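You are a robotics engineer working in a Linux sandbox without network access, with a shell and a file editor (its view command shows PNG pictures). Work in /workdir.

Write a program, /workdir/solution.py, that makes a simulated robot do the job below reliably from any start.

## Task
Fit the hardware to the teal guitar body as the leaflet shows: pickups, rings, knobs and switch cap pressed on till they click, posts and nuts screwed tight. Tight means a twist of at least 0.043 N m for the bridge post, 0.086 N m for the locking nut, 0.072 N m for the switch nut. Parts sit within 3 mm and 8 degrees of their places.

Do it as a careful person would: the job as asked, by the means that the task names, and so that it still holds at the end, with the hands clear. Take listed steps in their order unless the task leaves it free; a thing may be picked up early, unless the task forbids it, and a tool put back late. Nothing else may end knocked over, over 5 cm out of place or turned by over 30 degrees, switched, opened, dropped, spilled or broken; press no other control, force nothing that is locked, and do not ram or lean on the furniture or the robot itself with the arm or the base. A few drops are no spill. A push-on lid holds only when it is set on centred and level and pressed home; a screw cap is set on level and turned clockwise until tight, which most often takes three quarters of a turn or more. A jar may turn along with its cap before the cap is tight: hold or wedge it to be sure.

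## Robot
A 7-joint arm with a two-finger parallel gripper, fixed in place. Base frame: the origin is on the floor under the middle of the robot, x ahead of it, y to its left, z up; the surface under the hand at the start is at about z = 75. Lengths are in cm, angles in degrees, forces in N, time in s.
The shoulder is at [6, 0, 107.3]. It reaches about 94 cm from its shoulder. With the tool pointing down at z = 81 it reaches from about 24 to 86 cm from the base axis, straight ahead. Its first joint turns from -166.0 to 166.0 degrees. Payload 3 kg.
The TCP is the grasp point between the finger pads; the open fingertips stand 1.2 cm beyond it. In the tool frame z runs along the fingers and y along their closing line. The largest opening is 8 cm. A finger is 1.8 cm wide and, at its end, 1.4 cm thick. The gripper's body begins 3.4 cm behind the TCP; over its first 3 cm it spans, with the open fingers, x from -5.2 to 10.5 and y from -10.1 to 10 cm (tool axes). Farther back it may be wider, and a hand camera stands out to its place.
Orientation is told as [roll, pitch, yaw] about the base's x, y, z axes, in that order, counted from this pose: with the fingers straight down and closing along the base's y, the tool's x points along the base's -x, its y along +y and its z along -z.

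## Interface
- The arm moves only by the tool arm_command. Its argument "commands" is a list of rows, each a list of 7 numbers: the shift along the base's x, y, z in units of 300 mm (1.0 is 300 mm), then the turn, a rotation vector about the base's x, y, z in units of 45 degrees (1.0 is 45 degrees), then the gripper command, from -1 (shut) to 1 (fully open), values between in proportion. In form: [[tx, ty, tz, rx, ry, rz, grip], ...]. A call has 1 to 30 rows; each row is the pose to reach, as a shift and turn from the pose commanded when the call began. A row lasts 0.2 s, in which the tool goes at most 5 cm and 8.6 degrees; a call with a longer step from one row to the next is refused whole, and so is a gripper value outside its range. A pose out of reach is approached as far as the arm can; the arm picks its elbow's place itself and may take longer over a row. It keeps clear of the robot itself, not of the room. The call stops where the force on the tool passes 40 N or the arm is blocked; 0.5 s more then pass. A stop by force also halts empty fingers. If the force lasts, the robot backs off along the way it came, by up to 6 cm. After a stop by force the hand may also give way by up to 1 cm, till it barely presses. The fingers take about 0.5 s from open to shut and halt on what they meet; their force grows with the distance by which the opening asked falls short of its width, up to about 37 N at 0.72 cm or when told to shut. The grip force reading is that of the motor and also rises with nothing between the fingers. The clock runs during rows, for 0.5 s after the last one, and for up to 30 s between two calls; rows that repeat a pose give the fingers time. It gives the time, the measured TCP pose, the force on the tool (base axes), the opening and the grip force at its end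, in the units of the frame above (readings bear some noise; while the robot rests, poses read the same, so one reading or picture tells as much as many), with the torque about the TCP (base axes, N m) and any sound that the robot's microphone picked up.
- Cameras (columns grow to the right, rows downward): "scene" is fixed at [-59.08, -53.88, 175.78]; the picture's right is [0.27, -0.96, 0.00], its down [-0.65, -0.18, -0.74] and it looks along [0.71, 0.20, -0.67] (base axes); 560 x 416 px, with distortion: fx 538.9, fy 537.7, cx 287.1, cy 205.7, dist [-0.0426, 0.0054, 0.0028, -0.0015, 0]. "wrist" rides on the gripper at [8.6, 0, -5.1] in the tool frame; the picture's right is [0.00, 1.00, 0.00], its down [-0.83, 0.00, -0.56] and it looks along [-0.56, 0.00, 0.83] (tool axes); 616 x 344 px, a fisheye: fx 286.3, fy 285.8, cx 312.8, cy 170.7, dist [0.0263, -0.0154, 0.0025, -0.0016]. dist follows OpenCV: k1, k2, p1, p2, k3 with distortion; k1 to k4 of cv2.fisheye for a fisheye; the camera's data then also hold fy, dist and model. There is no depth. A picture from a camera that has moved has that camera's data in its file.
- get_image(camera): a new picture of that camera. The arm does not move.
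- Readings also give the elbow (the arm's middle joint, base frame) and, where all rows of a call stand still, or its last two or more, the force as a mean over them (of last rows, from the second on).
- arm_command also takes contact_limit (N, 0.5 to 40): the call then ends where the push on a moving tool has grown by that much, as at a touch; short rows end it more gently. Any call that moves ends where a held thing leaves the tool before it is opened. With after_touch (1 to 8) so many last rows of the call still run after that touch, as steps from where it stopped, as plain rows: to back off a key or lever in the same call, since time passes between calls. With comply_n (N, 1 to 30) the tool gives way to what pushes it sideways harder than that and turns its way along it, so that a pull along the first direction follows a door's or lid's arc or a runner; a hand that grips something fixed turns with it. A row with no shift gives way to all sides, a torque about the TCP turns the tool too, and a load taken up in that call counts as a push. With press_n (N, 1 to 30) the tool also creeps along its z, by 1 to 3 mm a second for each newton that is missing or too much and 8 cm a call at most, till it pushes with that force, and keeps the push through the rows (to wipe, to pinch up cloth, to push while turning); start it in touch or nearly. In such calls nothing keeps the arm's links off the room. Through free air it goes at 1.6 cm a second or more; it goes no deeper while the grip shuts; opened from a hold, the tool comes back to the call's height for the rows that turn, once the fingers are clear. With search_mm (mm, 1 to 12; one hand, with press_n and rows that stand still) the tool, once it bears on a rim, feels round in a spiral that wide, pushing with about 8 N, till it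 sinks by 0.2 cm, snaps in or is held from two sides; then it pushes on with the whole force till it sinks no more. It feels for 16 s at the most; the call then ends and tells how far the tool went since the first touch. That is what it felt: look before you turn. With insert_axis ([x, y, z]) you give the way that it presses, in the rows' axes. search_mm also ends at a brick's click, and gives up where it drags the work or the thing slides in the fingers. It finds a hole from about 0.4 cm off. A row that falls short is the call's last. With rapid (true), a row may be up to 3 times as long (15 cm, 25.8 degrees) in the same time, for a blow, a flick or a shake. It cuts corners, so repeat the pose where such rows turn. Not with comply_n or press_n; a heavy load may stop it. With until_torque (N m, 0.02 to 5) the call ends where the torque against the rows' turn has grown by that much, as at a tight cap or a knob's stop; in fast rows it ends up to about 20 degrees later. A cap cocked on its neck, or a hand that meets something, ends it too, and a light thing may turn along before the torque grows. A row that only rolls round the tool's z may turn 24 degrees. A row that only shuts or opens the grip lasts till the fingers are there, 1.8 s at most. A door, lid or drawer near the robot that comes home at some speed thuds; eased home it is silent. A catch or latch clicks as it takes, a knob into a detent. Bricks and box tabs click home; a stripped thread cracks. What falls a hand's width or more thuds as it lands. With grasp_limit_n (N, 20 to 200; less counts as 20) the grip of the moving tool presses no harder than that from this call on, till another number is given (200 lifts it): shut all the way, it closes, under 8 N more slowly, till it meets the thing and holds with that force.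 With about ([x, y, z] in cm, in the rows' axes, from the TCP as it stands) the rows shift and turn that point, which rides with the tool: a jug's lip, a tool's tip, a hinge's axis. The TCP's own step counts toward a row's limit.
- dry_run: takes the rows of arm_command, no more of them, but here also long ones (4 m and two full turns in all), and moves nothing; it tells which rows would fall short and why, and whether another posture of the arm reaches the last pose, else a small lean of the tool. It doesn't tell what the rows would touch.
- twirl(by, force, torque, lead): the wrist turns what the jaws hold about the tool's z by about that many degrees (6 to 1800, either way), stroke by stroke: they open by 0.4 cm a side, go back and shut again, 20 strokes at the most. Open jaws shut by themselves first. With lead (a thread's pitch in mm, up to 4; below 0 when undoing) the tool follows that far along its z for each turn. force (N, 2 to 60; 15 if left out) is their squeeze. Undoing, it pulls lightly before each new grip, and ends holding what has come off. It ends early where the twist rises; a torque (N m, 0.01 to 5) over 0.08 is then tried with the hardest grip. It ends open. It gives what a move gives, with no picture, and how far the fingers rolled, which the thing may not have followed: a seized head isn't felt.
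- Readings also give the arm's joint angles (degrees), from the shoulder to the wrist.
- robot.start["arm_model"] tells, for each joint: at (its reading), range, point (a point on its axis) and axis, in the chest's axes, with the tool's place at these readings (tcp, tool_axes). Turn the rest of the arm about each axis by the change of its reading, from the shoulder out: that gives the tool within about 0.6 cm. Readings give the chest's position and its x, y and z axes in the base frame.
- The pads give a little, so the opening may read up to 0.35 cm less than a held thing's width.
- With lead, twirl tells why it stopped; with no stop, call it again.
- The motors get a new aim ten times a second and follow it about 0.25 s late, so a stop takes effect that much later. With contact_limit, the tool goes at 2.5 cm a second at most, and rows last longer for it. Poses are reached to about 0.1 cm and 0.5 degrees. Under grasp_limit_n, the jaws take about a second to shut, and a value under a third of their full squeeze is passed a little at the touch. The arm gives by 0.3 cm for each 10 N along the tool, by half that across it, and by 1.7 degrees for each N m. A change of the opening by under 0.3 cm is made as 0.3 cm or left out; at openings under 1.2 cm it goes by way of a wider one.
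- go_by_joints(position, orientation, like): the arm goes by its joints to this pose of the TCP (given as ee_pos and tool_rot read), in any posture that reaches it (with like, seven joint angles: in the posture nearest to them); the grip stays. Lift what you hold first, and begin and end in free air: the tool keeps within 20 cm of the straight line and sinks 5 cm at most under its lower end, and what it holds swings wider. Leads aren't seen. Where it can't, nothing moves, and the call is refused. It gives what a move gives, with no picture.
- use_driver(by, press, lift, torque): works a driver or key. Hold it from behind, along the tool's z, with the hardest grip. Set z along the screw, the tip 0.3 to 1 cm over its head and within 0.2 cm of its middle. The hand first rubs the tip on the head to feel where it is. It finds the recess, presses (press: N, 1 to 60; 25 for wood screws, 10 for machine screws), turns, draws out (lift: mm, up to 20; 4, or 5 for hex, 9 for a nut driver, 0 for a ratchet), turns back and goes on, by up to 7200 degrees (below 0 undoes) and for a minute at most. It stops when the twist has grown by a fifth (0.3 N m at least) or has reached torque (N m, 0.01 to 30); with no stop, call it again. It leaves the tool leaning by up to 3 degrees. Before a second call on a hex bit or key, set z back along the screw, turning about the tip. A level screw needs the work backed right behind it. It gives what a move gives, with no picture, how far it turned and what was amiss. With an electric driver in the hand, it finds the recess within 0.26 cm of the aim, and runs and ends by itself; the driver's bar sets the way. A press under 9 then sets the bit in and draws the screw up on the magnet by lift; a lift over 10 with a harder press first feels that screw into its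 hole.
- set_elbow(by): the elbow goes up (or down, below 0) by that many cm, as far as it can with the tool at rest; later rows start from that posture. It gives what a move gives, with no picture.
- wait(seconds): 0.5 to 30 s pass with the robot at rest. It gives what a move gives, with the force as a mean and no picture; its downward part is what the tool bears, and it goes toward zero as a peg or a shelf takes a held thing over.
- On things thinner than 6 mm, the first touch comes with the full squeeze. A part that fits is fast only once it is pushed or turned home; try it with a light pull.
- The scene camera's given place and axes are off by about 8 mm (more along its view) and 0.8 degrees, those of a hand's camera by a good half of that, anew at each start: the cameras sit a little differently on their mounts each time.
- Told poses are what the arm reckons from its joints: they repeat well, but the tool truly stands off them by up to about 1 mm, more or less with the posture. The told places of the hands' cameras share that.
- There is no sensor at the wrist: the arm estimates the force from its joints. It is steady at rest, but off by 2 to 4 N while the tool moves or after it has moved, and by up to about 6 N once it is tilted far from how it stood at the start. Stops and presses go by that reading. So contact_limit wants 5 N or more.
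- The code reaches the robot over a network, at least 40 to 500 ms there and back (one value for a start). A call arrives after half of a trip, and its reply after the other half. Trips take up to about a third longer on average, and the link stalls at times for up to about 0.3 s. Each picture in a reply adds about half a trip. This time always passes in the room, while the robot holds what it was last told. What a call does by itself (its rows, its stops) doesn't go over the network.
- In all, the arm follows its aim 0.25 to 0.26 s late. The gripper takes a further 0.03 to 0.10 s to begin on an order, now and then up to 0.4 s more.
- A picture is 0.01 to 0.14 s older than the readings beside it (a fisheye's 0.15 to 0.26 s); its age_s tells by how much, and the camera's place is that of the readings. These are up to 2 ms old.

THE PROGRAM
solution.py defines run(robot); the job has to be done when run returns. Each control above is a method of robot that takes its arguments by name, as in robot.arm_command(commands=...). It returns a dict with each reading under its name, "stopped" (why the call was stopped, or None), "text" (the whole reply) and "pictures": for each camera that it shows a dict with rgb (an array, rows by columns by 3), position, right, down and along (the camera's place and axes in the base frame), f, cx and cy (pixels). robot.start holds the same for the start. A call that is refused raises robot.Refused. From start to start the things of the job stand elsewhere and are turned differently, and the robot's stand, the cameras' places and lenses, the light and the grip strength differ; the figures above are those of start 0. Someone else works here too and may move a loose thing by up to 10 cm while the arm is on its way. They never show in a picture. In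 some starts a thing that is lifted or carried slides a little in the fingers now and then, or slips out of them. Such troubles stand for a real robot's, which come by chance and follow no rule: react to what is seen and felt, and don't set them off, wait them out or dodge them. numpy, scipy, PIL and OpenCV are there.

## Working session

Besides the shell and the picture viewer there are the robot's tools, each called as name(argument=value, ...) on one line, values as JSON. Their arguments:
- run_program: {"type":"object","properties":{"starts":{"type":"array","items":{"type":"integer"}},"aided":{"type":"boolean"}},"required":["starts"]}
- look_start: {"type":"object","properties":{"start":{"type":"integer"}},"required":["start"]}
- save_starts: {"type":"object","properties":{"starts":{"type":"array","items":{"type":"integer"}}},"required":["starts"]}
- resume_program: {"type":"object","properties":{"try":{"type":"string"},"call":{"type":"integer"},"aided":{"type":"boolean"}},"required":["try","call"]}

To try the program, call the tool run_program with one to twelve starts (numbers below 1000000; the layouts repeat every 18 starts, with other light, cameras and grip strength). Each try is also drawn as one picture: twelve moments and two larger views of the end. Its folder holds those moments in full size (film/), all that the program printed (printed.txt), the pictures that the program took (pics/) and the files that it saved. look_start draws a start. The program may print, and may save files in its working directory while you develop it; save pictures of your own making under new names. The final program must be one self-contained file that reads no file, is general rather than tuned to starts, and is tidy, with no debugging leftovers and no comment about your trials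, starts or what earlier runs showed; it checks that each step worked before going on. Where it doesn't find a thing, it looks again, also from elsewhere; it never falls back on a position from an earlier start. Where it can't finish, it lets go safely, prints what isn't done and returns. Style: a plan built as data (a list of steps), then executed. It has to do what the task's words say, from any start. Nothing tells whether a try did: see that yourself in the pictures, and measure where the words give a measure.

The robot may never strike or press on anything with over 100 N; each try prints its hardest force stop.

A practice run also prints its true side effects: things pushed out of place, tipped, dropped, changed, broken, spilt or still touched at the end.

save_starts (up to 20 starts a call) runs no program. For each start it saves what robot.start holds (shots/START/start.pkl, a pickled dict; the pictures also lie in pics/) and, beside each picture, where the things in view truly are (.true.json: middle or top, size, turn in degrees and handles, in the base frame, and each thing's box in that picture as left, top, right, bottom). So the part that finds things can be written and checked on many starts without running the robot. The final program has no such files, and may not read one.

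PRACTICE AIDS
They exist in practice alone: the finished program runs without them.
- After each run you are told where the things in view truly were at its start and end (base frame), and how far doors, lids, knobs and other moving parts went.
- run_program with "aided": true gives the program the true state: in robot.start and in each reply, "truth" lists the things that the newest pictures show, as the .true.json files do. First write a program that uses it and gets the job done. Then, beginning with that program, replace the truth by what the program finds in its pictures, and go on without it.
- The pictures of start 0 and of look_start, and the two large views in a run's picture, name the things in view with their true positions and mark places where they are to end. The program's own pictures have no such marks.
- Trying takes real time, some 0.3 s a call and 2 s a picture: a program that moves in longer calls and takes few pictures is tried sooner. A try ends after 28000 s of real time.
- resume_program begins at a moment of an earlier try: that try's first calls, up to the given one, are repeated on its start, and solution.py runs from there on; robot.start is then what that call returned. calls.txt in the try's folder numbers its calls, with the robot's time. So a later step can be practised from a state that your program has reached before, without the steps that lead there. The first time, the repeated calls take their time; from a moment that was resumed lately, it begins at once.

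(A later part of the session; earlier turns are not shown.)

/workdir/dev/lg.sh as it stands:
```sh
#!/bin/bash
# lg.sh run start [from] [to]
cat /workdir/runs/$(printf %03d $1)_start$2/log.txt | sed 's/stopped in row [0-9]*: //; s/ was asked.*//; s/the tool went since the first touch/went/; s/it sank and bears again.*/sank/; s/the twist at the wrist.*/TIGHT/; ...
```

```bash
cd /workdir; dev/lg.sh 27 36 | grep -v "touch True\|settle\|calibr\|width" | tail -110; cat runs/027_start36/printed.txt | tail -30
```

```text
 398 close e17 bridge post at [-34.8 1.8 -2.4] r45 tilt 125 TRUE tilt 125 err [0.1 0. 0.1] q 0.71
 398 grasp pitch -24 roll 0 w 1.8 open 3.2 part in tool [-0.03 0. 0.97]
 419 set down at [-34.6 1.2 -1.5] r46 pitch 52 tilt 49
 461 close e19 bridge post at [-34.1 1. -2.2] r46 tilt 37 TRUE tilt 37 err [ 0.1 -0. 0.1] q 0.81
 461 grasp pitch 32 roll -0 w 1.8 open 3.2 part in tool [-0.54 0. 0.5 ]
 481 set down at [-35.7 1.2 -1.6] r46 pitch -4 tilt 1
 509 close e20 bridge post at [-35.9 0.8 -2.1] r47 tilt 0 TRUE tilt 0 err [ 0.1 -0.1 0. ] q 0.86
 509 grasp pitch 0 roll 0 w 0.4 open 3.2 part in tool [0. 0. 1.45]
 528 track [0.01 0.03] -0.06 yaw -90 n 87 held true-est [-0.01 -0.01 -0.03] tilt 1
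 536 gauge dz -0.04
 544 entered h 0.39 off [-0.02 0.02]
 595 #272 lead=0.5,torque=0.085 [-3.78 -3.62 1.78] F [ 2. -1. 0.] w 2.78 720.0 [ -3 16 -32 150 26 18 -13]
 597 #273 by=-1.6899999999999977 [-3.78 -3.63 1.79] F [ 3. -2. -1.] w 2.78 [ 18 22 -50 148 45 24 -26]
 644 #274 lead=0.5,torque=0.085 [-3.76 -3.61 1.67] F [ 2. -1. -1.] w 2.76 720.0 [ -5 15 -31 150 25 19 -12]
 645 #275 by=-1.3100000000000023 [-3.76 -3.6 1.67] F [ 0. -2. 1.] w 2.76 [ 11 20 -44 149 39 22 -21]
 656 #276 lead=0.5,torque=0.085 [-3.77 -3.58 1.66] F [ 2. -1. 1.] w 2.78 2.0 TIGHT
 668 ## fitted: bridge post
 668 FIT bridge post (-3.8, 3.7) call 282 cpu 106
 680 close e21 bridge post at [-27.3 -9.6 -2.1] r51 tilt 0 TRUE tilt 0 err [ 0.1 -0. 0.1] q 0.83
 680 grasp pitch 0 roll 0 w 0.4 open 3.2 part in tool [0. 0. 1.45]
 702 track [ 0.1 -0.02] 0.17 yaw -90 n 86 held true-est [ 0.08 -0.01 -0.02] tilt 0
 710 gauge dz -0.02
 726 hops 3 True
 726 entered h 0.38 off [-0.08 -0.02]
 776 #319 lead=0.5,torque=0.085 [-3.87 3.81 1.82] F [ 2. -1. 0.] w 2.76 720.0 [ 14 8 -46 163 26 12 -12]
 778 #320 by=-2.0999999999999943 [-3.88 3.8 1.82] F [ 0. -1. 1.] w 2.76 [ 41 20 -66 160 56 21 -33]
 832 #321 lead=0.5,torque=0.085 [-3.88 3.79 1.73] F [ 1. -2. 1.] w 2.76 684.0 TIGHT
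 843 ## fitted: bridge post
 843 FIT tailpiece (-8.6, 0) call 327 cpu 106
 856 close e22 tailpiece at [-41.5 -11. -2.5] r60 tilt 0 TRUE tilt 0 err [ 0.1 -0. 0.1] q 0.79
 856 grasp pitch 0 roll 0 w 1.8 open 3.2 part in tool [0. 0. 0.95]
 877 track [0.07 0.07] -0.04 yaw -90 n 86 held true-est [0.15 0.04 0.04] tilt 1
 887 #349 press_n=6,comply_n=2,insert_axis=[0, 0, -1] [-8.67 -0.08 3.02] F [-1. -3. 0.] w 1.76 
 893 entered h 0.37 off [-0.09 -0.06]
 903 ## fitted: tailpiece
 903 FIT locking nut (-8.6, -4.1) call 357 cpu 108
 916 close e23 locking nut at [-38.6 12.5 -2.6] r40 tilt 0 TRUE tilt 0 err [ 0.1 -0. -0. ] q 0.79
 916 grasp pitch 0 roll 0 w 1.6 open 3.0 part in tool [0. 0. 0.9]
 937 track [-0.04 -0.06] -0.06 yaw -90 n 85 held true-est [ 0.01 -0.01 0.02] tilt 0
 944 gauge dz -0.06
 954 entered h 2.10 off [-0.07 0.12]
 1001 #385 lead=0.9,torque=0.12 [-8.62 -3.95 3.35] F [ 1. -1. -0.] w 2.52 720.0 [ -5 13 -38 151 22 20 -16]
 1002 #386 by=-1.1999999999999886 [-8.61 -3.98 3.36] F [ 0. -2. 1.] w 2.52 [ 11 17 -51 150 35 23 -26]
 1050 #387 lead=0.9,torque=0.12 [-8.57 -3.86 3.16] F [ 2. -1. -1.] w 2.52 720.0 [ -7 13 -35 151 19 20 -13]
 1051 #388 by=-0.710000000000008 [-8.58 -3.85 3.16] F [ 0. -1. 0.] w 2.52 [ 0 14 -42 151 24 21 -17]
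 1099 #389 lead=0.9,torque=0.12 [-8.64 -3.9 2.95] F [ 1. -1. -1.] w 2.52 720.0 [-13 12 -30 152 14 18 -9]
 1114 #390 lead=0.9,torque=0.12 [-8.54 -3.79 2.97] F [ 1. -2. -1.] w 2.5 70.0 TIGHT
 1125 ## fitted: locking nut
 1125 FIT locking nut (-8.6, 4.1) call 396 cpu 109
 1137 close e24 locking nut at [-33. 11.9 -2.6] r36 tilt 0 TRUE tilt 0 err [ 0.1 -0. -0. ] q 0.83
 1137 grasp pitch 0 roll 0 w 1.6 open 3.0 part in tool [0. 0. 0.9]
 1155 track [0.08 0.14] -0.14 yaw -90 n 88 held true-est [-0.04 0.05 -0.02] tilt 2
 1163 gauge dz -0.03
 1175 entered h 2.12 off [0. 0.]
 1222 #425 lead=0.9,torque=0.12 [-8.64 4.18 3.42] F [ 1. -2. 0.] w 2.52 720.0 [ 41 7 -80 165 28 15 -20]
 1223 #426 by=-1.7099999999999795 [-8.6 4.17 3.43] F [-1. -0. 0.] w 2.52 [ 45 17 -80 163 51 22 -36]
 1270 #427 lead=0.9,torque=0.12 [-8.58 4.25 3.42] F [ 0. -1. -1.] w 2.5 720.0 [ 41 7 -81 166 24 15 -17]
 1271 #428 by=-1.4000000000000057 [-8.57 4.24 3.42] F [-0. 0. 0.] w 2.5 [ 44 13 -80 164 43 19 -30]
 1318 #429 lead=0.9,torque=0.12 [-8.59 4.24 3.34] F [ 1. -0. 0.] w 2.5 720.0 [ 38 6 -79 166 23 14 -16]
 1320 #430 by=-0.910000000000025 [-8.59 4.24 3.35] F [ 0. 0. -2.] w 2.5 [ 42 11 -79 164 37 17 -26]
 1363 #431 lead=0.9,torque=0.12 [-8.45 4.46 3.56] F [ 0. -2. 2.] w 1.48 215.0 the force on the tool passed its limit at 40 N 
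 1363 ## trouble: the force on the tool passed its limit at 40 N 
 1368 FIT locking nut (-8.6, 4.1) call 434 cpu 110
 1391 close e26 locking nut at [-8.4 4.5 1.8] r33 tilt 0 TRUE tilt 0 err [ 0.1 -0. -0.3] q 0.78
 1391 grasp pitch 0 roll 0 w 1.6 open 3.0 part in tool [0. 0. 0.9]
 1400 #450 contact_limit=6 [-8.41 4.48 2.69] F [ 0. -0. 1.] w 2.96 TOUCH
 1405 #454 [-8.24 4.65 2.56] F [-2. 5. 1.] w 0.0 the held thing left the tool; the commande 
 1405 ## trouble: the held thing left the tool; the commanded pose is now the measured one
 1408 FIT locking nut (-8.6, 4.1) call 456 cpu 111
 1432 close e28 locking nut at [-9.5 2.8 1.9] r35 tilt 0 TRUE tilt 0 err [ 0.2 0. -0.1] q 0.59
 1432 grasp pitch 0 roll 0 w 1.6 open 3.0 part in tool [0. 0. 0.9]
 1446 #475 contact_limit=7 [-9.55 2.93 2.8 ] F [-2. -1. 1.] w 1.52 TOUCH
 1448 #476 contact_limit=7 [-9.54 2.94 2.8 ] F [-2. -1. 0.] w 1.52 TOUCH
 1448 ## trouble: the locking nut does not come free
 1450 #478 contact_limit=7 [-9.54 2.95 2.8 ] F [-2. -1. 0.] w 1.52 TOUCH
 1451 #479 contact_limit=7 [-9.54 2.96 2.8 ] F [-3. -2. 0.] w 1.52 TOUCH
 1456 FIT locking nut (-8.6, 4.1) call 482 cpu 114
 1479 close e30 locking nut at [-9.4 2.8 1.8] r35 tilt 0 TRUE tilt 0 err [ 0.2 -0.1 -0.2] q 0.70
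 1479 grasp pitch 0 roll 0 w 1.6 open 3.0 part in tool [0. 0. 0.9]
 1491 #500 contact_limit=7 [-9.49 2.88 2.74] F [-1. -2. -0.] w 1.52 TOUCH
 1492 #501 contact_limit=7 [-9.48 2.89 2.74] F [-2. -3. -0.] w 1.52 TOUCH
 1492 ## trouble: the locking nut does not come free
 1494 #503 contact_limit=7 [-9.47 2.89 2.74] F [-2. -2. -1.] w 1.52 TOUCH
 1495 #504 contact_limit=7 [-9.47 2.9 2.74] F [-2. -2. -1.] w 1.52 TOUCH
 1500 FIT locking nut (-8.6, 4.1) call 507 cpu 115
 1524 close e32 locking nut at [-9.3 2.9 1.8] r35 tilt 0 TRUE tilt 0 err [ 0.2 -0. -0.2] q 0.63
 1524 grasp pitch 0 roll 0 w 1.6 open 3.0 part in tool [0. 0. 0.9]
 1536 #524 contact_limit=7 [-9.38 3. 2.71] F [-1. -2. -2.] w 1.5 TOUCH
 1537 #525 contact_limit=7 [-9.37 3.01 2.71] F [-2. -2. -2.] w 1.5 TOUCH
 1537 ## trouble: the locking nut does not come free
 1540 #527 contact_limit=7 [-9.36 3.02 2.71] F [-2. -1. -1.] w 1.5 TOUCH
 1541 #528 contact_limit=7 [-9.35 3.03 2.71] F [-2. -1. -1.] w 1.5 TOUCH
 1545 FIT locking nut (-8.6, 4.1) call 531 cpu 118
 1574 close e34 locking nut at [-9.3 2.9 1.9] r35 tilt 0 TRUE tilt 0 err [ 0.1 0. -0.2] q 0.61
 1574 grasp pitch 0 roll 0 w 1.6 open 3.0 part in tool [0. 0. 0.9]
 1586 #547 contact_limit=7 [-9.26 3.04 2.77] F [-1. 3. 2.] w 1.5 TOUCH
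 1587 #548 contact_limit=7 [-9.26 3.04 2.77] F [-4. 0. 2.] w 1.5 TOUCH
 1587 ## trouble: the locking nut does not come free
 1590 #550 contact_limit=7 [-9.27 3.03 2.77] F [ 1. -0. 0.] w 1.5 TOUCH
 1591 #551 contact_limit=7 [-9.27 3.03 2.77] F [ 1. -0. 0.] w 1.5 TOUCH
 1596 FIT locking nut (-8.6, 4.1) call 554 cpu 121
 1620 close e36 locking nut at [-9.1 2.9 1.8] r35 tilt 0 TRUE tilt 0 err [ 0.2 0. -0.3] q 0.68
 1620 grasp pitch 0 roll 0 w 1.6 open 3.0 part in tool [0. 0. 0.9]
 1632 #572 contact_limit=7 [-9.16 2.94 2.74] F [ 2. -0. -0.] w 1.52 TOUCH
 1633 #573 contact_limit=7 [-9.15 2.95 2.74] F [ 2. -0. 0.] w 1.52 TOUCH
 1633 ## trouble: the locking nut does not come free
 1635 #575 contact_limit=7 [-9.15 2.95 2.74] F [ 2. 0. -0.] w 1.52 TOUCH
 1636 #576 contact_limit=7 [-9.15 2.95 2.74] F [ 2. -0. -0.] w 1.52 TOUCH
 1641 ## Stopped, since the locking nut does not come free. Not done: locking nut, bridge, chrome pickup, black pickup, pickup ring, pickup ring, swit
 1641 END cpu 125 real 2129
4 fitted, 8 troubles; ## Stopped, since the locking nut does not come free. Not done: locking nut, bridge, chrome pickup, black pick END cpu 125 real 2129
```

```bash
cd /workdir; cat src/30_arm.py src/80_hand.py
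```

```text
# ---------------------------------------------------------------- the arm

TIP, PAD = 1.2, 0.9
WIDE_OPEN = 8.0
MISHAPS = ("left the tool", "blocked", "hold nothing")
BUMP = "passed its limit"


def finger_points(opening):
    """Points on the outside of the fingers, in the tool's frame."""
    points = [grid(np.linspace(-PAD, PAD, 5), opening / 2 + np.linspace(0, 1.4, 5), [TIP])]
    for z in (0.8, 0.4, -0.1, -0.7, -1.4, -2.2):
        points.append(grid((-PAD, 0, PAD), opening / 2 + np.linspace(0, max(1.4, 0.82 - 0.83 * z), 3), [z]))
    points = np.vstack(points)
    return np.vstack([points, points * [1, -1, 1]])


PALM_POINTS = np.vstack([
    grid([-2.2, 0, 2.2], np.linspace(-10.1, 10.1, 13), [-3.5]),
    grid([-3.0, 3.0], np.linspace(-10.1, 10.1, 9), [-6.5, -10]),
    grid([-5.2], [-2.5, 0, 2.5], [-4.4, -8]),
    grid([5, 7, 8.7, 10.4], [-2.2, 0, 2.2], [-4.3]),
    grid([11.5], [-2.2, 0, 2.2], [-6.5]),
    [[6 * np.cos(a), 6 * np.sin(a), z] for a in np.arange(8) * np.pi / 4 for z in (-12, -17, -24)]])


def line(start, end, step=4.0, angle_step=7.5):
    """The rows from one pose to another."""
    change = end - start
    count = max(1, int(np.ceil(max(np.linalg.norm(change[:3]) / step, np.abs(change[3:]).sum() / angle_step))))
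    return [start + change * (i + 1) / count for i in range(count)]


class Arm:
    def __init__(self, robot):
        self.robot = robot
        start = robot.start
        self.model = {key: np.array(value, float) for key, value in start["arm_model"].items()}
        self.chest = Frame(start["chest position"], np.array(start["chest axes"]).T)
        self.shoulder = self.chest(self.model["point"][0])
        self.opening = WIDE_OPEN
        self.clicked = False
        self.note(start)

    def note(self, reply, feeling=False):
        self.reply = reply
        self.pose = np.r_[reply["ee_pos"], reply["tool_rot"]]
        self.joints = np.array(reply["joint angles"], float)
        self.pose[5] = self.unwound(self.pose, self.joints)
        self.width = reply["grip_width"]
        self.stopped = reply["stopped"]
        self.clicked |= any(text.startswith("heard:") and ("click" in text or "snap" in text) for text in reply["text"].splitlines())
        if self.stopped and any(words in self.stopped for words in MISHAPS + (BUMP,) * (not feeling)):
            raise Trouble(self.stopped)

    @property
    def tool(self):
        return tool_frame(self.pose)

    def forward(self, joints):
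        """The tool's frame and each joint's point and axis at these joint angles."""
        moved, points, axes = self.chest, [], []
        for point, axis, change in zip(self.model["point"], self.model["axis"], joints - self.model["at"]):
            points.append(moved(point))
            axes.append(moved.R @ axis)
            R = cv2.Rodrigues(axis * np.radians(change))[0]
            moved = moved @ Frame(point - R @ point, R)
        return moved @ Frame(self.model["tcp"], self.model["tool_axes"].T), np.array(points), np.array(axes)

    def posture(self, pose, spare=12):
        """The pose with a yaw that the arm can take, and the joint angles there; None out of reach.

        The elbow is up, and swung to the left the more the nearer the hand is, where the arm would else lock.
        The last joint stays clear of its limits by spare.
        """
        goal = tool_frame(pose)
        away = (goal(-20.7 * Z) - self.shoulder) * [1, 1, 0]
        left = np.cross(Z, unit(away))
        swing = np.interp(np.linalg.norm(away), (22, 27, 33, 68), (26, 22, 14, 0))
        low, high = self.model["range"].T + [[4, 4, 4, 36, 20, 6, spare], [-4, -4, -4, -0.5, -20, -6, -spare]]
        joints = [heading(away), 25, 0, 130, 0, 30, heading(away) - pose[5]] + min(swing, 18) * np.array([6, 0, -5, 0, 4, 0, -3])
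        for _ in range(25):
            tool, points, axes = self.forward(joints)
            error = np.r_[goal.p - tool.p, 30 * cv2.Rodrigues(goal.R @ tool.R.T)[0].ravel(),
                          swing - (points[3] - self.shoulder) @ left]
            if np.linalg.norm(error) < 0.2:
                middle = (low[6] + high[6]) / 2
                joints[6] = middle + wrap(joints[6] - middle)
                if (joints < low).any() or (joints > high).any():
                    return None
                return np.r_[pose[:5], self.unwound(pose, joints)], joints
            elbow = np.cross(axes, points[3] - points) @ left * (np.arange(7) < 3)
            jacobian = np.c_[np.cross(axes, tool.p - points), 30 * axes, elbow].T
            step = np.degrees(jacobian.T @ np.linalg.solve(jacobian @ jacobian.T + np.eye(7), error))
            joints += step * min(1, 30 / np.abs(step).max())
        return None

    def unwound(self, pose, joints):
        """The pose's yaw within the one turn that the last joint can make."""
        near = heading(pose[:3] - self.shoulder) - joints[6]
        return near + wrap(pose[5] - near)

    def command(self, rows, **options):
        grip = self.opening / 4 - 1
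        reply = self.robot.arm_command(commands=[[*map(float, row), grip] for row in rows], **options)
        self.note(reply, feeling="contact_limit" in options or "press_n" in options)

    def follow(self, path, **options):
        """Runs through the poses, one a row. Tells whether it got through without a stop."""
        path = list(path)
        while path:
            path = line(self.pose, path[0], 4.8, 8.4) + path[1:]
            start, rows = self.tool, []
            while path and len(rows) < 30:
                frame = tool_frame(path[0])
                spin = Rotation.from_matrix(frame.R @ start.R.T).as_rotvec(degrees=True)
                if np.linalg.norm(spin) > 170:
                    break
                rows.append(np.r_[(frame.p - start.p) / 30, spin / 45])
                last = path.pop(0)
            self.command(rows, **options)
            if self.stopped or np.abs(self.pose - last).max() > 4:
                return False
        return True

    def move(self, pose, step=4.0, **options):
        return self.follow(line(self.pose, pose, step), **options)

    def swing_to(self, pose, joints, halvings=3):
        """Goes by the joints; a way that is refused, in halves. Tells whether it got there."""
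        try:
            self.note(self.robot.go_by_joints(position=pose[:3].tolist(), like=joints.tolist(),
                                              orientation=wrap(pose[3:]).tolist()))
        except self.robot.Refused:
            halfway = (self.joints + joints) / 2
            return halvings > 0 and (self.swing_to(tool_pose(self.forward(halfway)[0]), halfway, halvings - 1) and
                                     self.swing_to(pose, joints, halvings - 1))
        return not self.stopped

    def settle(self, pose):
        """Takes out what is left of the error in reaching a pose."""
        for _ in range(3):
            error = np.abs(pose - self.pose)
            if error[:2].max() < 0.04 and error[2] < 0.07 and error[3:].max() < 0.4:
                break
            self.follow(line(self.pose, pose) + [pose])

    def shift(self, shift, step=1.0, **options):
        return self.move(shifted(self.pose, shift), step, **options)

    def touch(self, depth):
        """Goes down by this much at most, till two touches agree. Tells whether it stands on something."""
        goal, last = shifted(self.pose, -depth * Z), np.inf
        for step in (0.08, 0.05, 0.05, 0.05, 0.05):
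            if self.move(goal, step, contact_limit=5):
                return False
            if abs(last - self.pose[2]) < 0.06:
                break
            last = self.pose[2]
        return True

    def rest(self, rows=2, **options):
        self.command([np.zeros(6)] * rows, **options)

    def twirl(self, **options):
        """Tells whether it ended tight. Else an elbow that has crept up meanwhile is put back."""
        elbow = self.reply["elbow"][2]
        self.note(self.robot.twirl(**options))
        self.opening = self.width
        if self.stopped and "twist" in self.stopped:
            return True
        if self.reply["elbow"][2] > elbow + 0.7:
            self.note(self.robot.set_elbow(by=elbow - self.reply["elbow"][2]))
        return False

    def jaws(self, opening, **options):
        self.opening = float(np.clip(opening, 0, WIDE_OPEN))
        self.rest(**options)
        return self.width


# ---------------------------------------------------------------- taking, moving and turning parts

class Hand:
    """hold is the frame of the held part in the tool's frame."""

    def __init__(self, arm, scene):
        self.arm, self.scene, self.chance = arm, scene, np.random.default_rng(0)
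        self.part = self.hold = None

    @property
    def load(self):
        return self.hold(self.part.shape.points) if self.part else None

    def go(self, pose):
        return travel(self.arm, pose, self.scene.relief(), self.load)

    def close_on(self, part, grasp):
        """Brings the fingers down round a part and shuts them. Tips that are to be next to the ground feel for it."""
        arm, tool = self.arm, grasp.tool
        arm.jaws(grasp.opening)
        tips = tool(finger_points(grasp.opening))
        above = self.go(tool_pose(Frame(tool.p + (part.points[:, 2].max() - tips[:, 2].min() + 1.2) * grasp.away, tool.R)))
        pose, gap = np.r_[tool.p, above[3:]], self.scene.ground().gap(tips)
        if arm.move(pose, 0.2, contact_limit=6) or arm.move(pose, 0.1, contact_limit=6):
            arm.settle(pose)
        if arm.pose[2] > pose[2] + 0.3:
            arm.move(above, 1.0)
            raise Trouble(f"the fingers met something on their way to the {part.shape.name}")
        if gap < 0.2 or arm.stopped:
            arm.shift((np.clip(gap, 0.06, 0.2) if arm.touch(max(gap, 0) + 0.5) else 0.5) * Z)
        if not -0.45 < arm.jaws(0) - grasp.width < 0.25:
            arm.jaws(max(grasp.opening, arm.width + 0.6))
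            arm.move(above, 1.0)
            raise Trouble(f"the {part.shape.name} was not between the fingers as expected")

    def take(self, part, grasp):
        """Grips a part and lifts it with a light pull. Tells whether it came free."""
        arm = self.arm
        self.close_on(part, grasp)
        self.part, self.hold = part, arm.tool.inverse @ part.frame
        self.hold.p[1] = 0
        shift = way_from_under(self.scene.relief(part), part)
        part.lose(part.frame.p)
        if shift.any():
            arm.shift(shift, 0.3, contact_limit=6)
        return self.lift(1.5)

    def lift(self, height):
        goal = shifted(self.arm.pose, height * Z)
        return any(self.arm.move(goal, 0.2, contact_limit=7) for _ in range(2))

    def release(self, opening):
        """Opens the jaws and takes the part to stay where they held it."""
        part, self.part = self.part, None
        part.frame = self.arm.tool @ self.hold
        self.arm.jaws(max(opening, self.arm.opening))

    def set_down(self, tool):
        arm, part, width = self.arm, self.part, self.arm.width
        self.go(tool_pose(Frame(tool.p + 1.2 * Z, tool.R)))
        if arm.touch(2.2) and arm.pose[2] > tool.p[2] + 0.8:
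            raise Trouble(f"something is in the way where the {part.shape.name} is to lie")
        self.release(width + 0.5)
        arm.jaws(width + 2 * ROOMY)
        part.laid_along = part.frame.up

    def lay_aside(self):
        """Sets the held part down at a free place, at a pitch near the present one."""
        arm, relief = self.arm, self.scene.relief()
        spots = free_spots(arm, self.scene, relief, self.part.shape.radius, arm.pose[:3], self.chance)
        pitch = np.degrees(np.arcsin(arm.tool.R[2, 0]))
        tool = next(ways_to_set_down(arm, relief, any_way_round(arm, spots, pitch), self.load, arm.width, pitch), None)
        if not tool:
            raise Trouble(f"there is no free place for the {self.part.shape.name}")
        self.set_down(tool)

    def carry(self, part, grasp, tool):
        if not self.take(part, grasp):
            raise Trouble(f"the {part.shape.name} does not come free")
        self.set_down(tool)

    def rearrange(self, part):
        """Brings a part a step nearer to standing upright in the open."""
        situation = self.arm, self.scene, self.scene.relief(part), part, self.chance
        if has_to_topple(part) and (way := way_to_topple(*situation)):
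            self.carry(part, *way[:2])
            self.topple(part, way[2])
        elif way := way_to_turn(*situation):
            self.carry(part, *way)
        else:
            self.drag(part, *way_to_drag(*situation))

    def topple(self, part, outward):
        """Pushes a bar that lies between the fingers over the rack's edge, so that it comes to lie on its next side."""
        arm = self.arm
        arm.shift(0.1 * Z)
        arm.jaws(part.shape.size[0] + 4)
        arm.shift((2 + TOPPLE_MARGIN + 0.7) * outward, 0.15, contact_limit=8)
        part.frame = Frame(part.frame.p + (TOPPLE_MARGIN + 1) * outward - RACK_HEIGHT * Z, turn(np.cross(Z, outward), 90) @ part.frame.R)
        part.laid_along = None

    def drag(self, part, pose, shift):
        """Slides a part that the jaws cannot get at into the open, with the fingertips on its top."""
        arm = self.arm
        arm.jaws(0)
        self.go(shifted(pose, 1.2 * Z))
        if arm.touch(1.9):
            arm.rest(press_n=6)
            arm.shift(shift, 0.25, press_n=6)
            part.frame, part.laid_along = Frame(part.frame.p + shift, part.frame.R), None

    def get_clear(self):
        """After trouble: a part that is still held is laid aside if it comes free, else left, and the hand rises."""
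        arm = self.arm
        if self.part and arm.opening == 0 and arm.jaws(0) > 0.3 and self.lift(2.5):
            self.lay_aside()
        self.let_go()

    def let_go(self):
        """Leaves a part where it is; one that is held in the air is first lowered onto what is under it."""
        arm, part = self.arm, self.part
        if part:
            height = self.scene.relief().gap(arm.tool(self.load))
            if height > 0.3 and arm.opening == 0 and arm.width > 0.3:
                arm.shift(-max(height - 1.5, 0) * Z, 0.5, contact_limit=6)
                height *= not arm.touch(3)
            self.release(0)
            if height > 1:
                part.lose(part.frame.p)
        arm.jaws(arm.width + 0.6)
        arm.shift(3 * Z, 0.5)
```

```bash
cd /workdir; cat src/75_eye.py src/35_relief.py
```

```text
# ---------------------------------------------------------------- looking

CALIBRATION_SIGHTS = [(16, 30, 10), (17, 0, 10), (22, 30, 90), (17, 0, 180), (16, 30, 180)]
SURVEY_SIGHTS = [(-7, -11, 0), (6, -11, -45), (8, 0, -90), (6, 11, 0), (-7, 11, 45), (-4, 0, 0)]
RACK_ABOUT = 34
BARE_SPOT = (5.9, 6.8)


class Eye:
    """Looks with the hand's camera and keeps the scene up to date."""

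    def __init__(self, robot, arm):
        self.robot, self.arm = robot, arm
        wrist = View(robot.start["pictures"]["wrist"])
        self.lens, self.mount_error = wrist.moved(arm.tool.inverse @ wrist.frame), Frame()
        self.scene = Scene(self.spot_body())

    def picture(self, load=None):
        view = View(self.robot.get_image(camera="wrist")["pictures"]["wrist"])
        view.usable = unblocked(view, self.arm.tool, self.arm.width, load)
        return view.corrected(self.mount_error)

    def room_picture(self):
        return View(self.robot.get_image(camera="scene")["pictures"]["scene"])

    def look(self, sights, load=None):
        """Pictures for each (target, distance, zenith, azimuth) that the camera can get near to."""
        views, relief = [], self.scene.relief()
        for target, distance, zenith, azimuth in sights:
            for farther, aside in itertools.product((0, 4), (0, 30, -30, 60, -60)):
                pose = viewpoint(self.arm, self.lens, relief, load, target, distance + farther, zenith, azimuth + aside)
                if pose is not None:
                    travel(self.arm, pose, relief, load)
                    if load is None and self.arm.opening < WIDE_OPEN:
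                        self.arm.jaws(WIDE_OPEN)
                    views.append(self.picture(load))
                    break
        return views

    def spot_body(self):
        """The body's frame from afar. Where it does not show, the hand goes aside, high up, and both cameras look again."""
        views = [View(data) for data in self.robot.start["pictures"].values()]
        for bearing in (45, -45, 0):
            body, share = find_body(views)
            if share > 0.35:
                return body
            self.arm.swing_to(*self.arm.posture(np.r_[turn(Z, bearing) @ (48, 0, TABLE_ABOUT + 45), 0, 0, bearing]))
            views += [self.picture(), self.room_picture()]
        body, share = find_body(views)
        if share < 0.25:
            raise Trouble("the body is nowhere to be seen")
        return body

    def view_whole_body(self, load=None):
        body = self.scene.body
        views = self.look([(body.p, 32, 15, body.yaw + 90)], load)
        found, share = find_body(views + [self.room_picture()] * (not views), body)
        if share < 0.5:
            found = find_body(views + [self.room_picture()])[0]
        self.scene.move_body(level_frame(*found.p[:2], body.p[2], found.yaw))
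        return views

    def feel_top(self):
        """The height of the body's top, by a touch with the fingertips."""
        arm, body = self.arm, self.scene.body
        arm.jaws(0)
        travel(arm, np.r_[body((*BARE_SPOT, TIP + 1.5)), 0, attitude_at(arm, body, BARE_SPOT)], self.scene.relief())
        if not arm.touch(2.5):
            raise Trouble("the body's top was not felt")
        return arm.tool(finger_points(0))[:, 2].min()

    def set_up(self):
        """Finds the body, checks the camera against it, and finds the racks, the leaflet and the parts."""
        scene = self.scene
        wide = self.view_whole_body()
        scene.guess_bench()
        close = self.look([(scene.body(BETWEEN_CAVITIES), distance, zenith, scene.body.yaw + azimuth)
                           for distance, zenith, azimuth in CALIBRATION_SIGHTS])
        scene.body, error, count = fit_rims(close, scene.body, scene.blocks(), ALL_UNKNOWNS)
        if count < 180:
            raise Trouble("the body's cavities did not show plainly")
        close, wide = self.correct_mount(error, close, wide)
        scene.body = level_frame(*scene.body.p[:2], self.feel_top(), scene.body.yaw)
        surveys = {side: self.survey(scene.body((side * RACK_ABOUT, 0, 0))) for side in (NECK, TAIL)}
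        wide += self.look([(scene.body((2, -22, 5)), 26, 50, scene.body.yaw + 90)])
        telling = [view for view in wide + surveys[NECK] + surveys[TAIL] if fit_rims([view], scene.body, scene.blocks())[2] > 50]
        scene.body, error, _ = fit_rims(close + telling, scene.body, scene.blocks(), PLACE_AND_MOUNT)
        wide, surveys[NECK], surveys[TAIL] = self.correct_mount(error, wide, surveys[NECK], surveys[TAIL])
        scene.tint = wood_tint(surveys[NECK] + surveys[TAIL])
        scene.edge = find_table_edge(wide + surveys[NECK] + surveys[TAIL], scene.body)[0]
        scene.sheet, scene.sheet_size = find_leaflet(wide + surveys[NECK] + surveys[TAIL], scene.body)[0], LEAFLET
        scene.racks = {side: find_rack(views, scene.body, side)[0] for side, views in surveys.items()}
        for side, views in surveys.items():
            self.take_stock(views, scene.racks[side].p, [part for part in scene.parts if part.side == side and not part.frame])

    def correct_mount(self, error, *batches):
        self.mount_error = self.mount_error @ error
        return [[view.corrected(error) for view in views] for views in batches]

    def survey(self, centre):
        body = self.scene.body
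        x, y, _ = body.local(centre)
        side = 1 if x > 0 else -1
        return self.look([(body((x + side * along, np.clip(y + across, -12, 17), 1 - BODY_THICKNESS)), 23, 18,
                           body.yaw + 90 + side * aside) for along, across, aside in SURVEY_SIGHTS])

    def take_stock(self, views, centre, missing, on_body=False, decoys=()):
        """Checks the loose parts that are known round a place, and looks there for those that are gone or missing."""
        scene = self.scene
        centre = np.r_[centre[:2], scene.table + (BODY_THICKNESS if on_body else RACK_HEIGHT) + 0.3]
        known = [part for part in scene.others() if not part.seat and np.linalg.norm(part.frame.p - centre) < 17]
        evidence = Evidence(views, scene, centre, 24, 0.1, *known)
        for decoy in decoys:
            evidence.forget(decoy)
        spots = disc_of_spots(centre, 22, 0.5)
        spots = spots[scene.on_table(spots, 0) & (evidence.relief.height(spots) < scene.table + 7) & (on_body | ~scene.on_body(spots))]

        def accept(part, frame, merit, quality):
            """A find goes to the part, or to a like-sized one that is sought and fits there better."""
            if merit < 2.5 or quality < 0.22:
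                return False
            rivals = {other.shape: other for other in sought if abs(other.shape.radius - part.shape.radius) < 0.7}
            del rivals[part.shape]
            finds = [(part, frame, merit)] + [(other, *evidence.search(shape, frame.p + NEARBY, 1)[:2]) for shape, other in rivals.items()]
            owner, frame, _ = max(finds, key=lambda find: find[2])
            part.frame, owner.frame = None, frame
            evidence.forget(owner)
            sought.remove(owner)
            return True

        sought = list(missing)
        for part in known:
            sought.append(part)
            accept(part, *evidence.search(part.shape, part.frame.p + NEARBY, 1))
        for part in sorted(sought, key=scene.parts.index):
            while part in sought and accept(part, *evidence.scan(part.shape, spots)):
                pass

    def sightings(self, part, decoys):
        """Puts a part at one place after another where it may be: as known, near there, on the racks, on the body."""
        scene = self.scene
        if part.frame:
            yield
        places = [(scene.racks[part.side].p, False), (scene.body.p, True), (scene.racks[-part.side].p, False)]
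        if part.last_seen is not None:
            places.insert(0, (part.last_seen, scene.on_body(part.last_seen)))
        for centre, on_body in places:
            views = self.survey(centre)
            for _ in range(2):
                self.take_stock(views, centre, [part], on_body, decoys)
                if not part.frame:
                    break
                yield

    def look_closely(self, part):
        """A loose part's frame and how well it fits there. In doubt, or where it is not upright, it takes more pictures."""
        shape, frame, views = part.shape, part.frame, []
        for closer_look in (False, True):
            centre, bearing = frame.p, heading(frame.p - self.arm.shoulder)
            if not closer_look:
                sides = [(30, bearing + azimuth) for azimuth in (90, 210, 330)]
            elif abs(frame.up[2]) < 0.5:
                sides = [(50, heading(frame.up) + azimuth) for azimuth in (0, 180)]
            else:
                sides = [(40, bearing + azimuth) for azimuth in (270, 150, 30)]
            views += self.look([(centre, 15 if shape.radius < 3 else 17, *side) for side in sides])
            evidence = Evidence(views, self.scene, centre, shape.radius + 4, 0.05, part)
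            frame, merit, quality = evidence.search(shape, centre + NEARBY)
            if quality < 0.55:
                found = evidence.scan(shape, disc_of_spots(centre, 3.3, 0.3))
                frame, merit, quality = found if found[1] > merit else (frame, merit, quality)
            if quality < 0.2 or (quality > 0.55 and shape.upright(frame) and len(views) > 2):
                break
        return frame, quality

    def locate(self, part):
        """Finds out just how a loose part lies. A doubtful sighting counts only if there is no better one anywhere."""
        shape, doubtful = part.shape, {}
        for _ in self.sightings(part, doubtful):
            frame, quality = self.look_closely(part)
            if quality > 0.5:
                break
            doubtful[Part(shape, part.side, frame)] = quality
            part.lose(part.frame.p)
        else:
            if max(doubtful.values(), default=0) < 0.35:
                raise Trouble(f"the {shape.name} is nowhere to be seen")
            frame = max(doubtful, key=doubtful.get).frame
        if part.laid_along is not None and shape is not POST and abs(frame.up[2]) < 0.3 and frame.up @ part.laid_along < -0.7:
            frame = frame @ Frame(R=turn(Y, 180))
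        rested = come_to_rest(shape, frame, self.scene.ground())
        part.frame = rested if angle_between(rested.up, frame.up) < 1 and abs(rested.p[2] - frame.p[2]) < 0.25 else frame

    def track_body(self, yaw, load):
        """Finds the body anew from over its cavities, with the hand turned as it will be at work."""
        scene = self.scene
        for _ in range(3):
            pose = np.r_[scene.body(BETWEEN_CAVITIES) + turn(Z, yaw) @ (3.5, 0, 9), 0, 0, yaw]
            if self.arm.posture(pose):
                travel(self.arm, pose, scene.relief(), load)
                views = [self.picture(load)]
            else:
                views = self.look([(scene.body(BETWEEN_CAVITIES), 18, 20, yaw + 180)], load)
            body, _, count = fit_rims(views, scene.body, scene.blocks())
            if count > 35:
                return scene.move_body(body)
            self.view_whole_body(load)
        raise Trouble("the body's cavities did not show plainly")


# ---------------------------------------------------------------- keeping clear of things

class Relief:
    """The height of what stands on the table, on a grid in a level frame."""
    CELL = 0.1
    CORNER = np.array([-62.0, -56.0])
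    SHAPE = (640, 1240)

    def __init__(self, frame, floor):
        self.frame, self.floor = frame, floor
        self.heights = np.full(self.SHAPE, floor, np.float32)
        self.grown = {}

    def cells(self, points):
        cells = np.rint((self.frame.local(points)[..., :2] - self.CORNER) / self.CELL).astype(int)
        return np.clip(cells[..., 1], 0, self.SHAPE[0] - 1), np.clip(cells[..., 0], 0, self.SHAPE[1] - 1)

    def add_prism(self, outline):
        corners = np.stack(self.cells(outline)[::-1], -1).astype(np.int32)
        left, top, width, length = cv2.boundingRect(corners)
        part = self.heights[top:top + length, left:left + width]
        np.maximum(part, cv2.fillPoly(np.zeros_like(part), [corners], outline[:, 2].max(), offset=(-left, -top)), out=part)

    def add_hollow(self, outline):
        cv2.fillPoly(self.heights, [np.stack(self.cells(outline)[::-1], -1).astype(np.int32)], outline[0, 2])

    def add_points(self, points):
        for shift in grid((-0.08, 0, 0.08), (-0.08, 0, 0.08), [0]):
            np.maximum.at(self.heights, self.cells(points + shift), points[:, 2])

    def height(self, points, margin=0.0):
        """The highest thing within a margin of each point; with a margin below zero, the lowest."""
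        if margin not in self.grown:
            disk = cv2.getStructuringElement(cv2.MORPH_ELLIPSE, (2 * round(abs(margin) / self.CELL) + 1,) * 2)
            self.grown[margin] = (cv2.dilate if margin > 0 else cv2.erode)(self.heights, disk)
        return self.grown[margin][self.cells(points)]

    def gap(self, points, margin=0.0):
        """How far a set of points stays above everything."""
        return (points[..., 2] - self.height(points, margin)).min(-1)


def outside_of_hand(arm, load):
    return np.vstack([PALM_POINTS, finger_points(arm.width)[::3]] + ([] if load is None else [load[::3]]))


def route(arm, goal, relief, load, extra_height):
    """A clear way to above a pose, as low as may be: the pose to rise to, then the postures to swing through."""
    hand = outside_of_hand(arm, load)

    def clear(start, end):
        for t in np.linspace(0, 1, 3 + int(np.abs(end - start).max() / 5)):
            points = arm.forward(start + (end - start) * t)[0](hand)
            if min(relief.gap(points, 1.4) - 1.0, points[:, 2].min() - relief.floor - 4.5) < extra_height:
                return False
        return True

    def toward(joints, pose):
        tool, points, axes = arm.forward(joints)
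        jacobian = np.c_[np.cross(axes, tool.p - points), 30 * axes].T
        wanted = np.r_[pose[:3] - tool.p, 30 * cv2.Rodrigues(arm.tool.R @ tool.R.T)[0].ravel()]
        return joints + np.degrees(jacobian.T @ np.linalg.solve(jacobian @ jacobian.T + 4 * np.eye(6), wanted))

    risen = arm.joints
    for height in np.arange(min(arm.pose[2], goal[2]), relief.floor + 40):
        first, last = (np.r_[pose[:2], max(pose[2], height), pose[3:]] for pose in (arm.pose, goal))
        risen, halfway = toward(risen, first), (first + last) / 2
        halfway[:3] = arm.shoulder + unit((halfway[:3] - arm.shoulder) * [1, 1, 0]) * 48
        halfway[2] = max(first[2], last[2])
        for poses in ([last], [halfway, last]):
            stops = [arm.posture(pose, 2) for pose in poses]
            if all(stops):
                joints = [risen] + [stop[1] for stop in stops]
                if all(clear(a, b) for a, b in zip(joints, joints[1:])):
                    return first, stops
    raise Trouble("there is no clear way for the hand")


def travel(arm, goal, relief, load=None):
    """Takes the hand to a pose, over everything. load holds the points of what it carries."""
    for extra_height in (0, 2, 5):
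        first, stops = route(arm, goal, relief, load, extra_height)
        if first[2] > arm.pose[2] + 0.1:
            arm.move(first, 1.5)
        elif first[2] > arm.pose[2] - 0.1:
            arm.stopped = None
        if not arm.stopped and all(arm.swing_to(*stop) for stop in stops):
            goal = np.r_[goal[:5], stops[-1][0][5]]
            if goal[2] > arm.pose[2] - 0.3 or arm.move(goal, 1.5):
                return goal
        if arm.stopped:
            break
    raise Trouble(f"the hand did not get there: {arm.stopped}")


def viewpoint(arm, lens, relief, load, target, distance, zenith, azimuth):
    """A pose from which the hand's camera sees the target from that side, or None.

    lens is a view whose frame is the camera's mount on the tool.
    """
    place = target + distance * turn(Z, azimuth) @ turn(Y, zenith) @ Z
    if relief.gap(np.linspace(target, place, 40)[2:]) < 0 and relief.height(target) < target[2]:
        return None
    angles = grid((0, -20, 20), (-20, -10, 0, 10, 20, 30), azimuth + 180 + np.arange(-90, 91, 22.5))
    axes = Rotation.from_euler("xyz", angles, degrees=True).as_matrix() @ FINGERS_DOWN
    tcps = place - axes @ lens.frame.p
    pixels = lens.project(np.einsum("nij,ni->nj", axes, target - tcps)) / lens.centre
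    off = np.linalg.norm((pixels - [1, 0.8]) / [0.4, 0.45], axis=1)
    cost = off + np.abs(angles[:, :2]) @ [0.03, 0.02] + np.abs(wrap(angles[:, 2] - arm.pose[5])) / 150
    hand = outside_of_hand(arm, load)
    for i in np.argsort(cost):
        points = Frame(tcps[i], axes[i])(hand)
        if off[i] < 1 and relief.gap(points, 1.4) > 1.1 and points[:, 2].min() > relief.floor + 4.6:
            found = arm.posture(np.r_[tcps[i], angles[i]])
            if found and found[1][3] < 169:
                return found[0]
    return None
```

```bash
cd /workdir; dev/lg.sh 27 36 1137 1450; cat exp/log.py
```

```text
 1137 close e24 locking nut at [-33. 11.9 -2.6] r36 tilt 0 TRUE tilt 0 err [ 0.1 -0. -0. ] q 0.83
 1137 grasp pitch 0 roll 0 w 1.6 open 3.0 part in tool [0. 0. 0.9]
 1147 settle [-0. -0.02 0.05] [-0. -0.02 0.05] 0
 1149 width 1.5
 1155 track [0.08 0.14] -0.14 yaw -90 n 88 held true-est [-0.04 0.05 -0.02] tilt 2
 1163 touch True tips 0.23 foot -0.03
 1163 gauge dz -0.03
 1169 settle [-0.08 0.01 -0.06] [-0.01 0. -0.05] 2
 1175 touch True tips 2.35 foot 2.12
 1175 entered h 2.12 off [0. 0.]
 1222 #425 lead=0.9,torque=0.12 [-8.64 4.18 3.42] F [ 1. -2. 0.] w 2.52 720.0 [ 41 7 -80 165 28 15 -20]
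 1223 #426 by=-1.7099999999999795 [-8.6 4.17 3.43] F [-1. -0. 0.] w 2.52 [ 45 17 -80 163 51 22 -36]
 1270 #427 lead=0.9,torque=0.12 [-8.58 4.25 3.42] F [ 0. -1. -1.] w 2.5 720.0 [ 41 7 -81 166 24 15 -17]
 1271 #428 by=-1.4000000000000057 [-8.57 4.24 3.42] F [-0. 0. 0.] w 2.5 [ 44 13 -80 164 43 19 -30]
 1318 #429 lead=0.9,torque=0.12 [-8.59 4.24 3.34] F [ 1. -0. 0.] w 2.5 720.0 [ 38 6 -79 166 23 14 -16]
 1320 #430 by=-0.910000000000025 [-8.59 4.24 3.35] F [ 0. 0. -2.] w 2.5 [ 42 11 -79 164 37 17 -26]
 1363 #431 lead=0.9,torque=0.12 [-8.45 4.46 3.56] F [ 0. -2. 2.] w 1.48 215.0 the force on the tool passed its limit at 40 N 
 1363 ## trouble: the force on the tool passed its limit at 40 N 
 1368 FIT locking nut (-8.6, 4.1) call 434 cpu 110
 1391 close e26 locking nut at [-8.4 4.5 1.8] r33 tilt 0 TRUE tilt 0 err [ 0.1 -0. -0.3] q 0.78
 1391 grasp pitch 0 roll 0 w 1.6 open 3.0 part in tool [0. 0. 0.9]
 1400 #450 contact_limit=6 [-8.41 4.48 2.69] F [ 0. -0. 1.] w 2.96 TOUCH
 1403 settle [ 0.02 -0.04 -0.02] [-0.02 0.01 0.06] 2
 1405 #454 [-8.24 4.65 2.56] F [-2. 5. 1.] w 0.0 the held thing left the tool; the commande 
 1405 ## trouble: the held thing left the tool; the commanded pose is now the measured one
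 1408 FIT locking nut (-8.6, 4.1) call 456 cpu 111
 1432 close e28 locking nut at [-9.5 2.8 1.9] r35 tilt 0 TRUE tilt 0 err [ 0.2 0. -0.1] q 0.59
 1432 grasp pitch 0 roll 0 w 1.6 open 3.0 part in tool [0. 0. 0.9]
 1444 settle [0.04 0.01 0. ] [-0.02 -0.03 0.01] 3
 1445 width 1.52
 1446 #475 contact_limit=7 [-9.55 2.93 2.8 ] F [-2. -1. 1.] w 1.52 TOUCH
 1448 #476 contact_limit=7 [-9.54 2.94 2.8 ] F [-2. -1. 0.] w 1.52 TOUCH
 1448 ## trouble: the locking nut does not come free
 1450 #478 contact_limit=7 [-9.54 2.95 2.8 ] F [-2. -1. 0.] w 1.52 TOUCH


# ================= development logging
import pickle, time, traceback, builtins
LOG=None; TRUTH=[]; SHOTS=[]; EVID=[]; STATE={}
def L(*a): builtins.print('%6.0f'%STATE.get('t',0),*a,file=LOG,flush=True)
def print(*a): L('##',*a); 
np.set_printoptions(suppress=True,precision=2,linewidth=200)
NM={POST:'bridge post',TAILPIECE:'tailpiece',LOCKING_NUT:'locking nut',BRIDGE:'bridge',CHROME_PICKUP:'chrome pickup',BLACK_PICKUP:'black pickup',RING:'pickup ring',PLATE:'switch plate',SWITCH_NUT:'switch nut',CAP:'switch cap',KNOB:'control knob'}
def ft(F): return None if F is None else (F.p.copy(),F.R.copy())
def snap(sc): return dict(body=ft(sc.body),edge=ft(sc.edge),sheet=ft(sc.sheet),size=sc.sheet_size,racks={k:ft(v) for k,v in sc.racks.items()},tint=sc.tint,parts=[(ft(p.frame),ft(p.seat)) for p in sc.parts])
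def nearest(shape,P):
    T=[t for t in TRUTH if t['name']==NM[shape]]
    return min(T,key=lambda t:np.linalg.norm(t['centre']-P)) if T else None
def wrapm(cls,name,after=None,before=None):
    old=getattr(cls,name)
    def new(self,*a,**k):
        if before: before(self,*a,**k)
        r=old(self,*a,**k)
        if after: after(self,r,*a,**k)
        return r
    setattr(cls,name,new)
class Spy:
    def __init__(s,robot): s._r=robot; s.start=robot.start; s.Refused=robot.Refused; s.n=0
    def __getattr__(s,name):
        f=getattr(s._r,name)
        def g(**k):
            s.n+=1; STATE['n']=s.n
            try: r=f(**k)
            except s.Refused as e: L('REFUSED',name,str(e)[:150]); raise
            if 't' in r: STATE['t']=r['t']
            if name=='get_image':
                if 'truth' in r: TRUTH[:]=r['truth']
                STATE['cam']={a:b for a,b in r['pictures'][k['camera']].items() if a!='rgb'}
            else:
                o={a:b for a,b in k.items() if a not in('commands','position','orientation','like')}
                ex=[l[:70] for l in r['text'].split('\n') if l.startswith(('heard','the tool went','fingers rolled')) or 'out of reach' in l]
                st=(r['stopped'] or '').replace('the force on the tool changed by as much as','TOUCH')[:60]
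                if set(o)-{'contact_limit'} or ex or (st and o.get('contact_limit')!=5) or 'passed' in st:
                    sc=STATE.get('sc'); P=sc.body.local(r['ee_pos']) if sc else r['ee_pos']
                    L('    #%d'%s.n,','.join('%s=%s'%x for x in o.items()),P,'F',np.round(r.get('mean force',r['ft_force']),0),'w',r['grip_width'],*ex,st,np.round(r['joint angles']).astype(int) if name in('twirl','set_elbow') or 'limit' in st else '')
            return r
        return g
def a_pic(s,v,load=None): v.index=len(SHOTS); SHOTS.append(dict(cam=STATE['cam'],n=STATE['n'],pose=s.arm.pose.copy(),width=s.arm.width,truth=list(TRUTH),joints=s.arm.joints.copy(),mount=ft(s.mount_error)))
wrapm(Eye,'picture',a_pic)
def a_ev(s,r,views,scene,centre,reach,cell,*sought): EVID.append(dict(views=[(v.index,ft(v.frame)) for v in views],scene=snap(scene),centre=centre,reach=reach,cell=cell,sought=[scene.parts.index(p) for p in sought],t=STATE['t']))
wrapm(Evidence,'__init__',a_ev)
def tb():
    b=[t for t in TRUTH if 'body' in t['name']]
    return b and level_frame(*b[0]['centre'][:2],79.2,b[0]['yaw']+180)@Frame((-1.15,-.1,0))
def desc(sc,shape,F):
    t=nearest(shape,F.p); s='%s at %s r%d tilt %.0f'%(shape.name,sc.body.local(F.p).round(1),np.hypot(F.p[0]-6,F.p[1]),angle_between(F.up,Z))
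    return s+(' TRUE tilt %d err %s'%(t['tilt'],(F.p-t['centre']).round(1)) if t else '')
def a_close(s,r,part): L('  close e%d'%(len(EVID)-1),desc(s.scene,part.shape,r[0]),'q %.2f'%r[1])
wrapm(Eye,'look_closely',a_close)
def a_stock(s,r,views,centre,missing,*a): L('  stock e%d'%(len(EVID)-1),s.scene.body.local(centre).round(0),len(views),'views; sought',[(p.shape.name,bool(p.frame)) for p in missing] if len(missing)<3 else len(missing),'missing',[p.shape.name for p in s.scene.parts if not p.frame])
wrapm(Eye,'take_stock',a_stock)
def b_setup(s): STATE['sc']=s.scene
def a_setup(s,r): L('set up: body',s.scene.body.p,'yaw %.1f'%s.scene.body.yaw,'r%d'%np.hypot(s.scene.body.p[0]-6,s.scene.body.p[1]),'mount',s.mount_error.p,Rotation.from_matrix(s.mount_error.R).as_rotvec(degrees=True),'cpu %d'%time.process_time())
wrapm(Eye,'set_up',a_setup,b_setup)
def b_track(s,*a): STATE['b']=s.scene.body
def a_track(s,r,yaw,load):
    b=s.scene.body; h=STATE['hand']; t=h.part and nearest(h.part.shape,s.arm.pose[:3])
    L('  track',STATE['b'].local(b.p)[:2],'%.2f'%wrap(b.yaw-STATE['b'].yaw),'yaw',round(wrap(yaw-b.yaw)),'n',STATE.get('count'),('held true-est %s tilt %d'%(s.arm.tool.local(t['centre'])-h.hold.p,t['tilt'])) if t else '')
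wrapm(Eye,'track_body',a_track,b_track)
_fr=fit_rims
def fit_rims(*a):
    r=_fr(*a); STATE['count']=r[2]
    if len(a)>3: L('  calibration',len(a[0]),'views',r[2],'z %.2f'%r[0].p[2],'yaw %.2f'%r[0].yaw)
    return r
def b_fit(s,step,part): STATE['hand']=s.hand; L('FIT',step.shape.name,step.place,'call',STATE['n'],'cpu %d'%time.process_time()); dump()
wrapm(Fitter,'fit',None,b_fit)
def b_set(s,pose): STATE['e0']=(pose-s.pose)[:3]; STATE['n0']=STATE['n']
wrapm(Arm,'settle',lambda s,r,pose:L('   settle',STATE['e0'],(pose-s.pose)[:3],STATE['n']-STATE['n0']),b_set)
wrapm(Fitter,'hop_in',lambda s,r,st:L('  hops',STATE['n']-STATE['h0'],r),lambda s,st:STATE.update(h0=STATE['n']))
wrapm(Fitter,'gauge',lambda s,r,yaw:L('  gauge dz %.2f'%(s.hand.hold.p[2]-STATE['hz'])),lambda s,yaw:STATE.update(hz=s.hand.hold.p[2]))
def a_enter(s,r,step): L('  entered h %.2f'%s.foot(),'off',s.scene.body.local(s.arm.tool(s.hand.hold.p))[:2]-step.place)
wrapm(Fitter,'enter',a_enter)
def a_touch(s,r,depth):
    h=STATE.get('hand'); sc=STATE['sc']
    L('   touch',r,'tips %.2f'%(s.pose[2]-TIP-sc.body.p[2]),'foot %.2f'%(s.tool(h.load)[:,2].min()-sc.body.p[2]) if h and h.part else '')
wrapm(Arm,'touch',a_touch)
def b_close(s,part,g): L('  grasp pitch %.0f roll %.0f w %.1f open %.1f'%(np.degrees(np.arcsin(g.tool.R[2,0])),np.degrees(np.arcsin(g.tool.R[2,1])),g.width,g.opening),'part in tool',g.tool.local(part.frame.p))
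wrapm(Hand,'close_on',lambda s,r,*a:L('   width',s.arm.width),b_close)
wrapm(Hand,'set_down',None,lambda s,tool:L('  set down at',s.scene.body.local(tool.p).round(1),'r%d'%np.hypot(tool.p[0]-6,tool.p[1]),'pitch %.0f'%np.degrees(np.arcsin(tool.R[2,0])),'tilt %.0f'%angle_between((tool@s.hold).up,Z)))
wrapm(Hand,'topple',None,lambda s,*a:L('  TOPPLE'))
wrapm(Hand,'drag',None,lambda s,*a:L('  DRAG'))
_route=route
def route(arm,goal,*a):
    try: return _route(arm,goal,*a)
    except Trouble: L('  NOROUTE',arm.pose.tolist(),arm.joints.tolist(),goal.round(2).tolist(),a[2]); raise
def dump(): pickle.dump(dict(shots=SHOTS,evid=EVID,scene=snap(STATE['sc'])),open('log.pkl','wb'))
_run=run
def run(robot):
    global LOG; LOG=open('log.txt','w'); t0=time.time()
    if 'only' in globals(): PLAN[:]=only(robot)
    try: _run(Spy(robot))
    except Exception: L(traceback.format_exc()); builtins.print(traceback.format_exc()[-400:])
    dump(); L('END cpu %d real %d'%(time.process_time(),time.time()-t0))
    T=[l[7:].strip() for l in open('log.txt') if '##' in l or 'END' in l]
    builtins.print(sum('fitted:' in l for l in T),'fitted,',sum('trouble:' in l for l in T),'troubles;',*[l[:110] for l in T if 'Stopped' in l or 'END' in l])
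```

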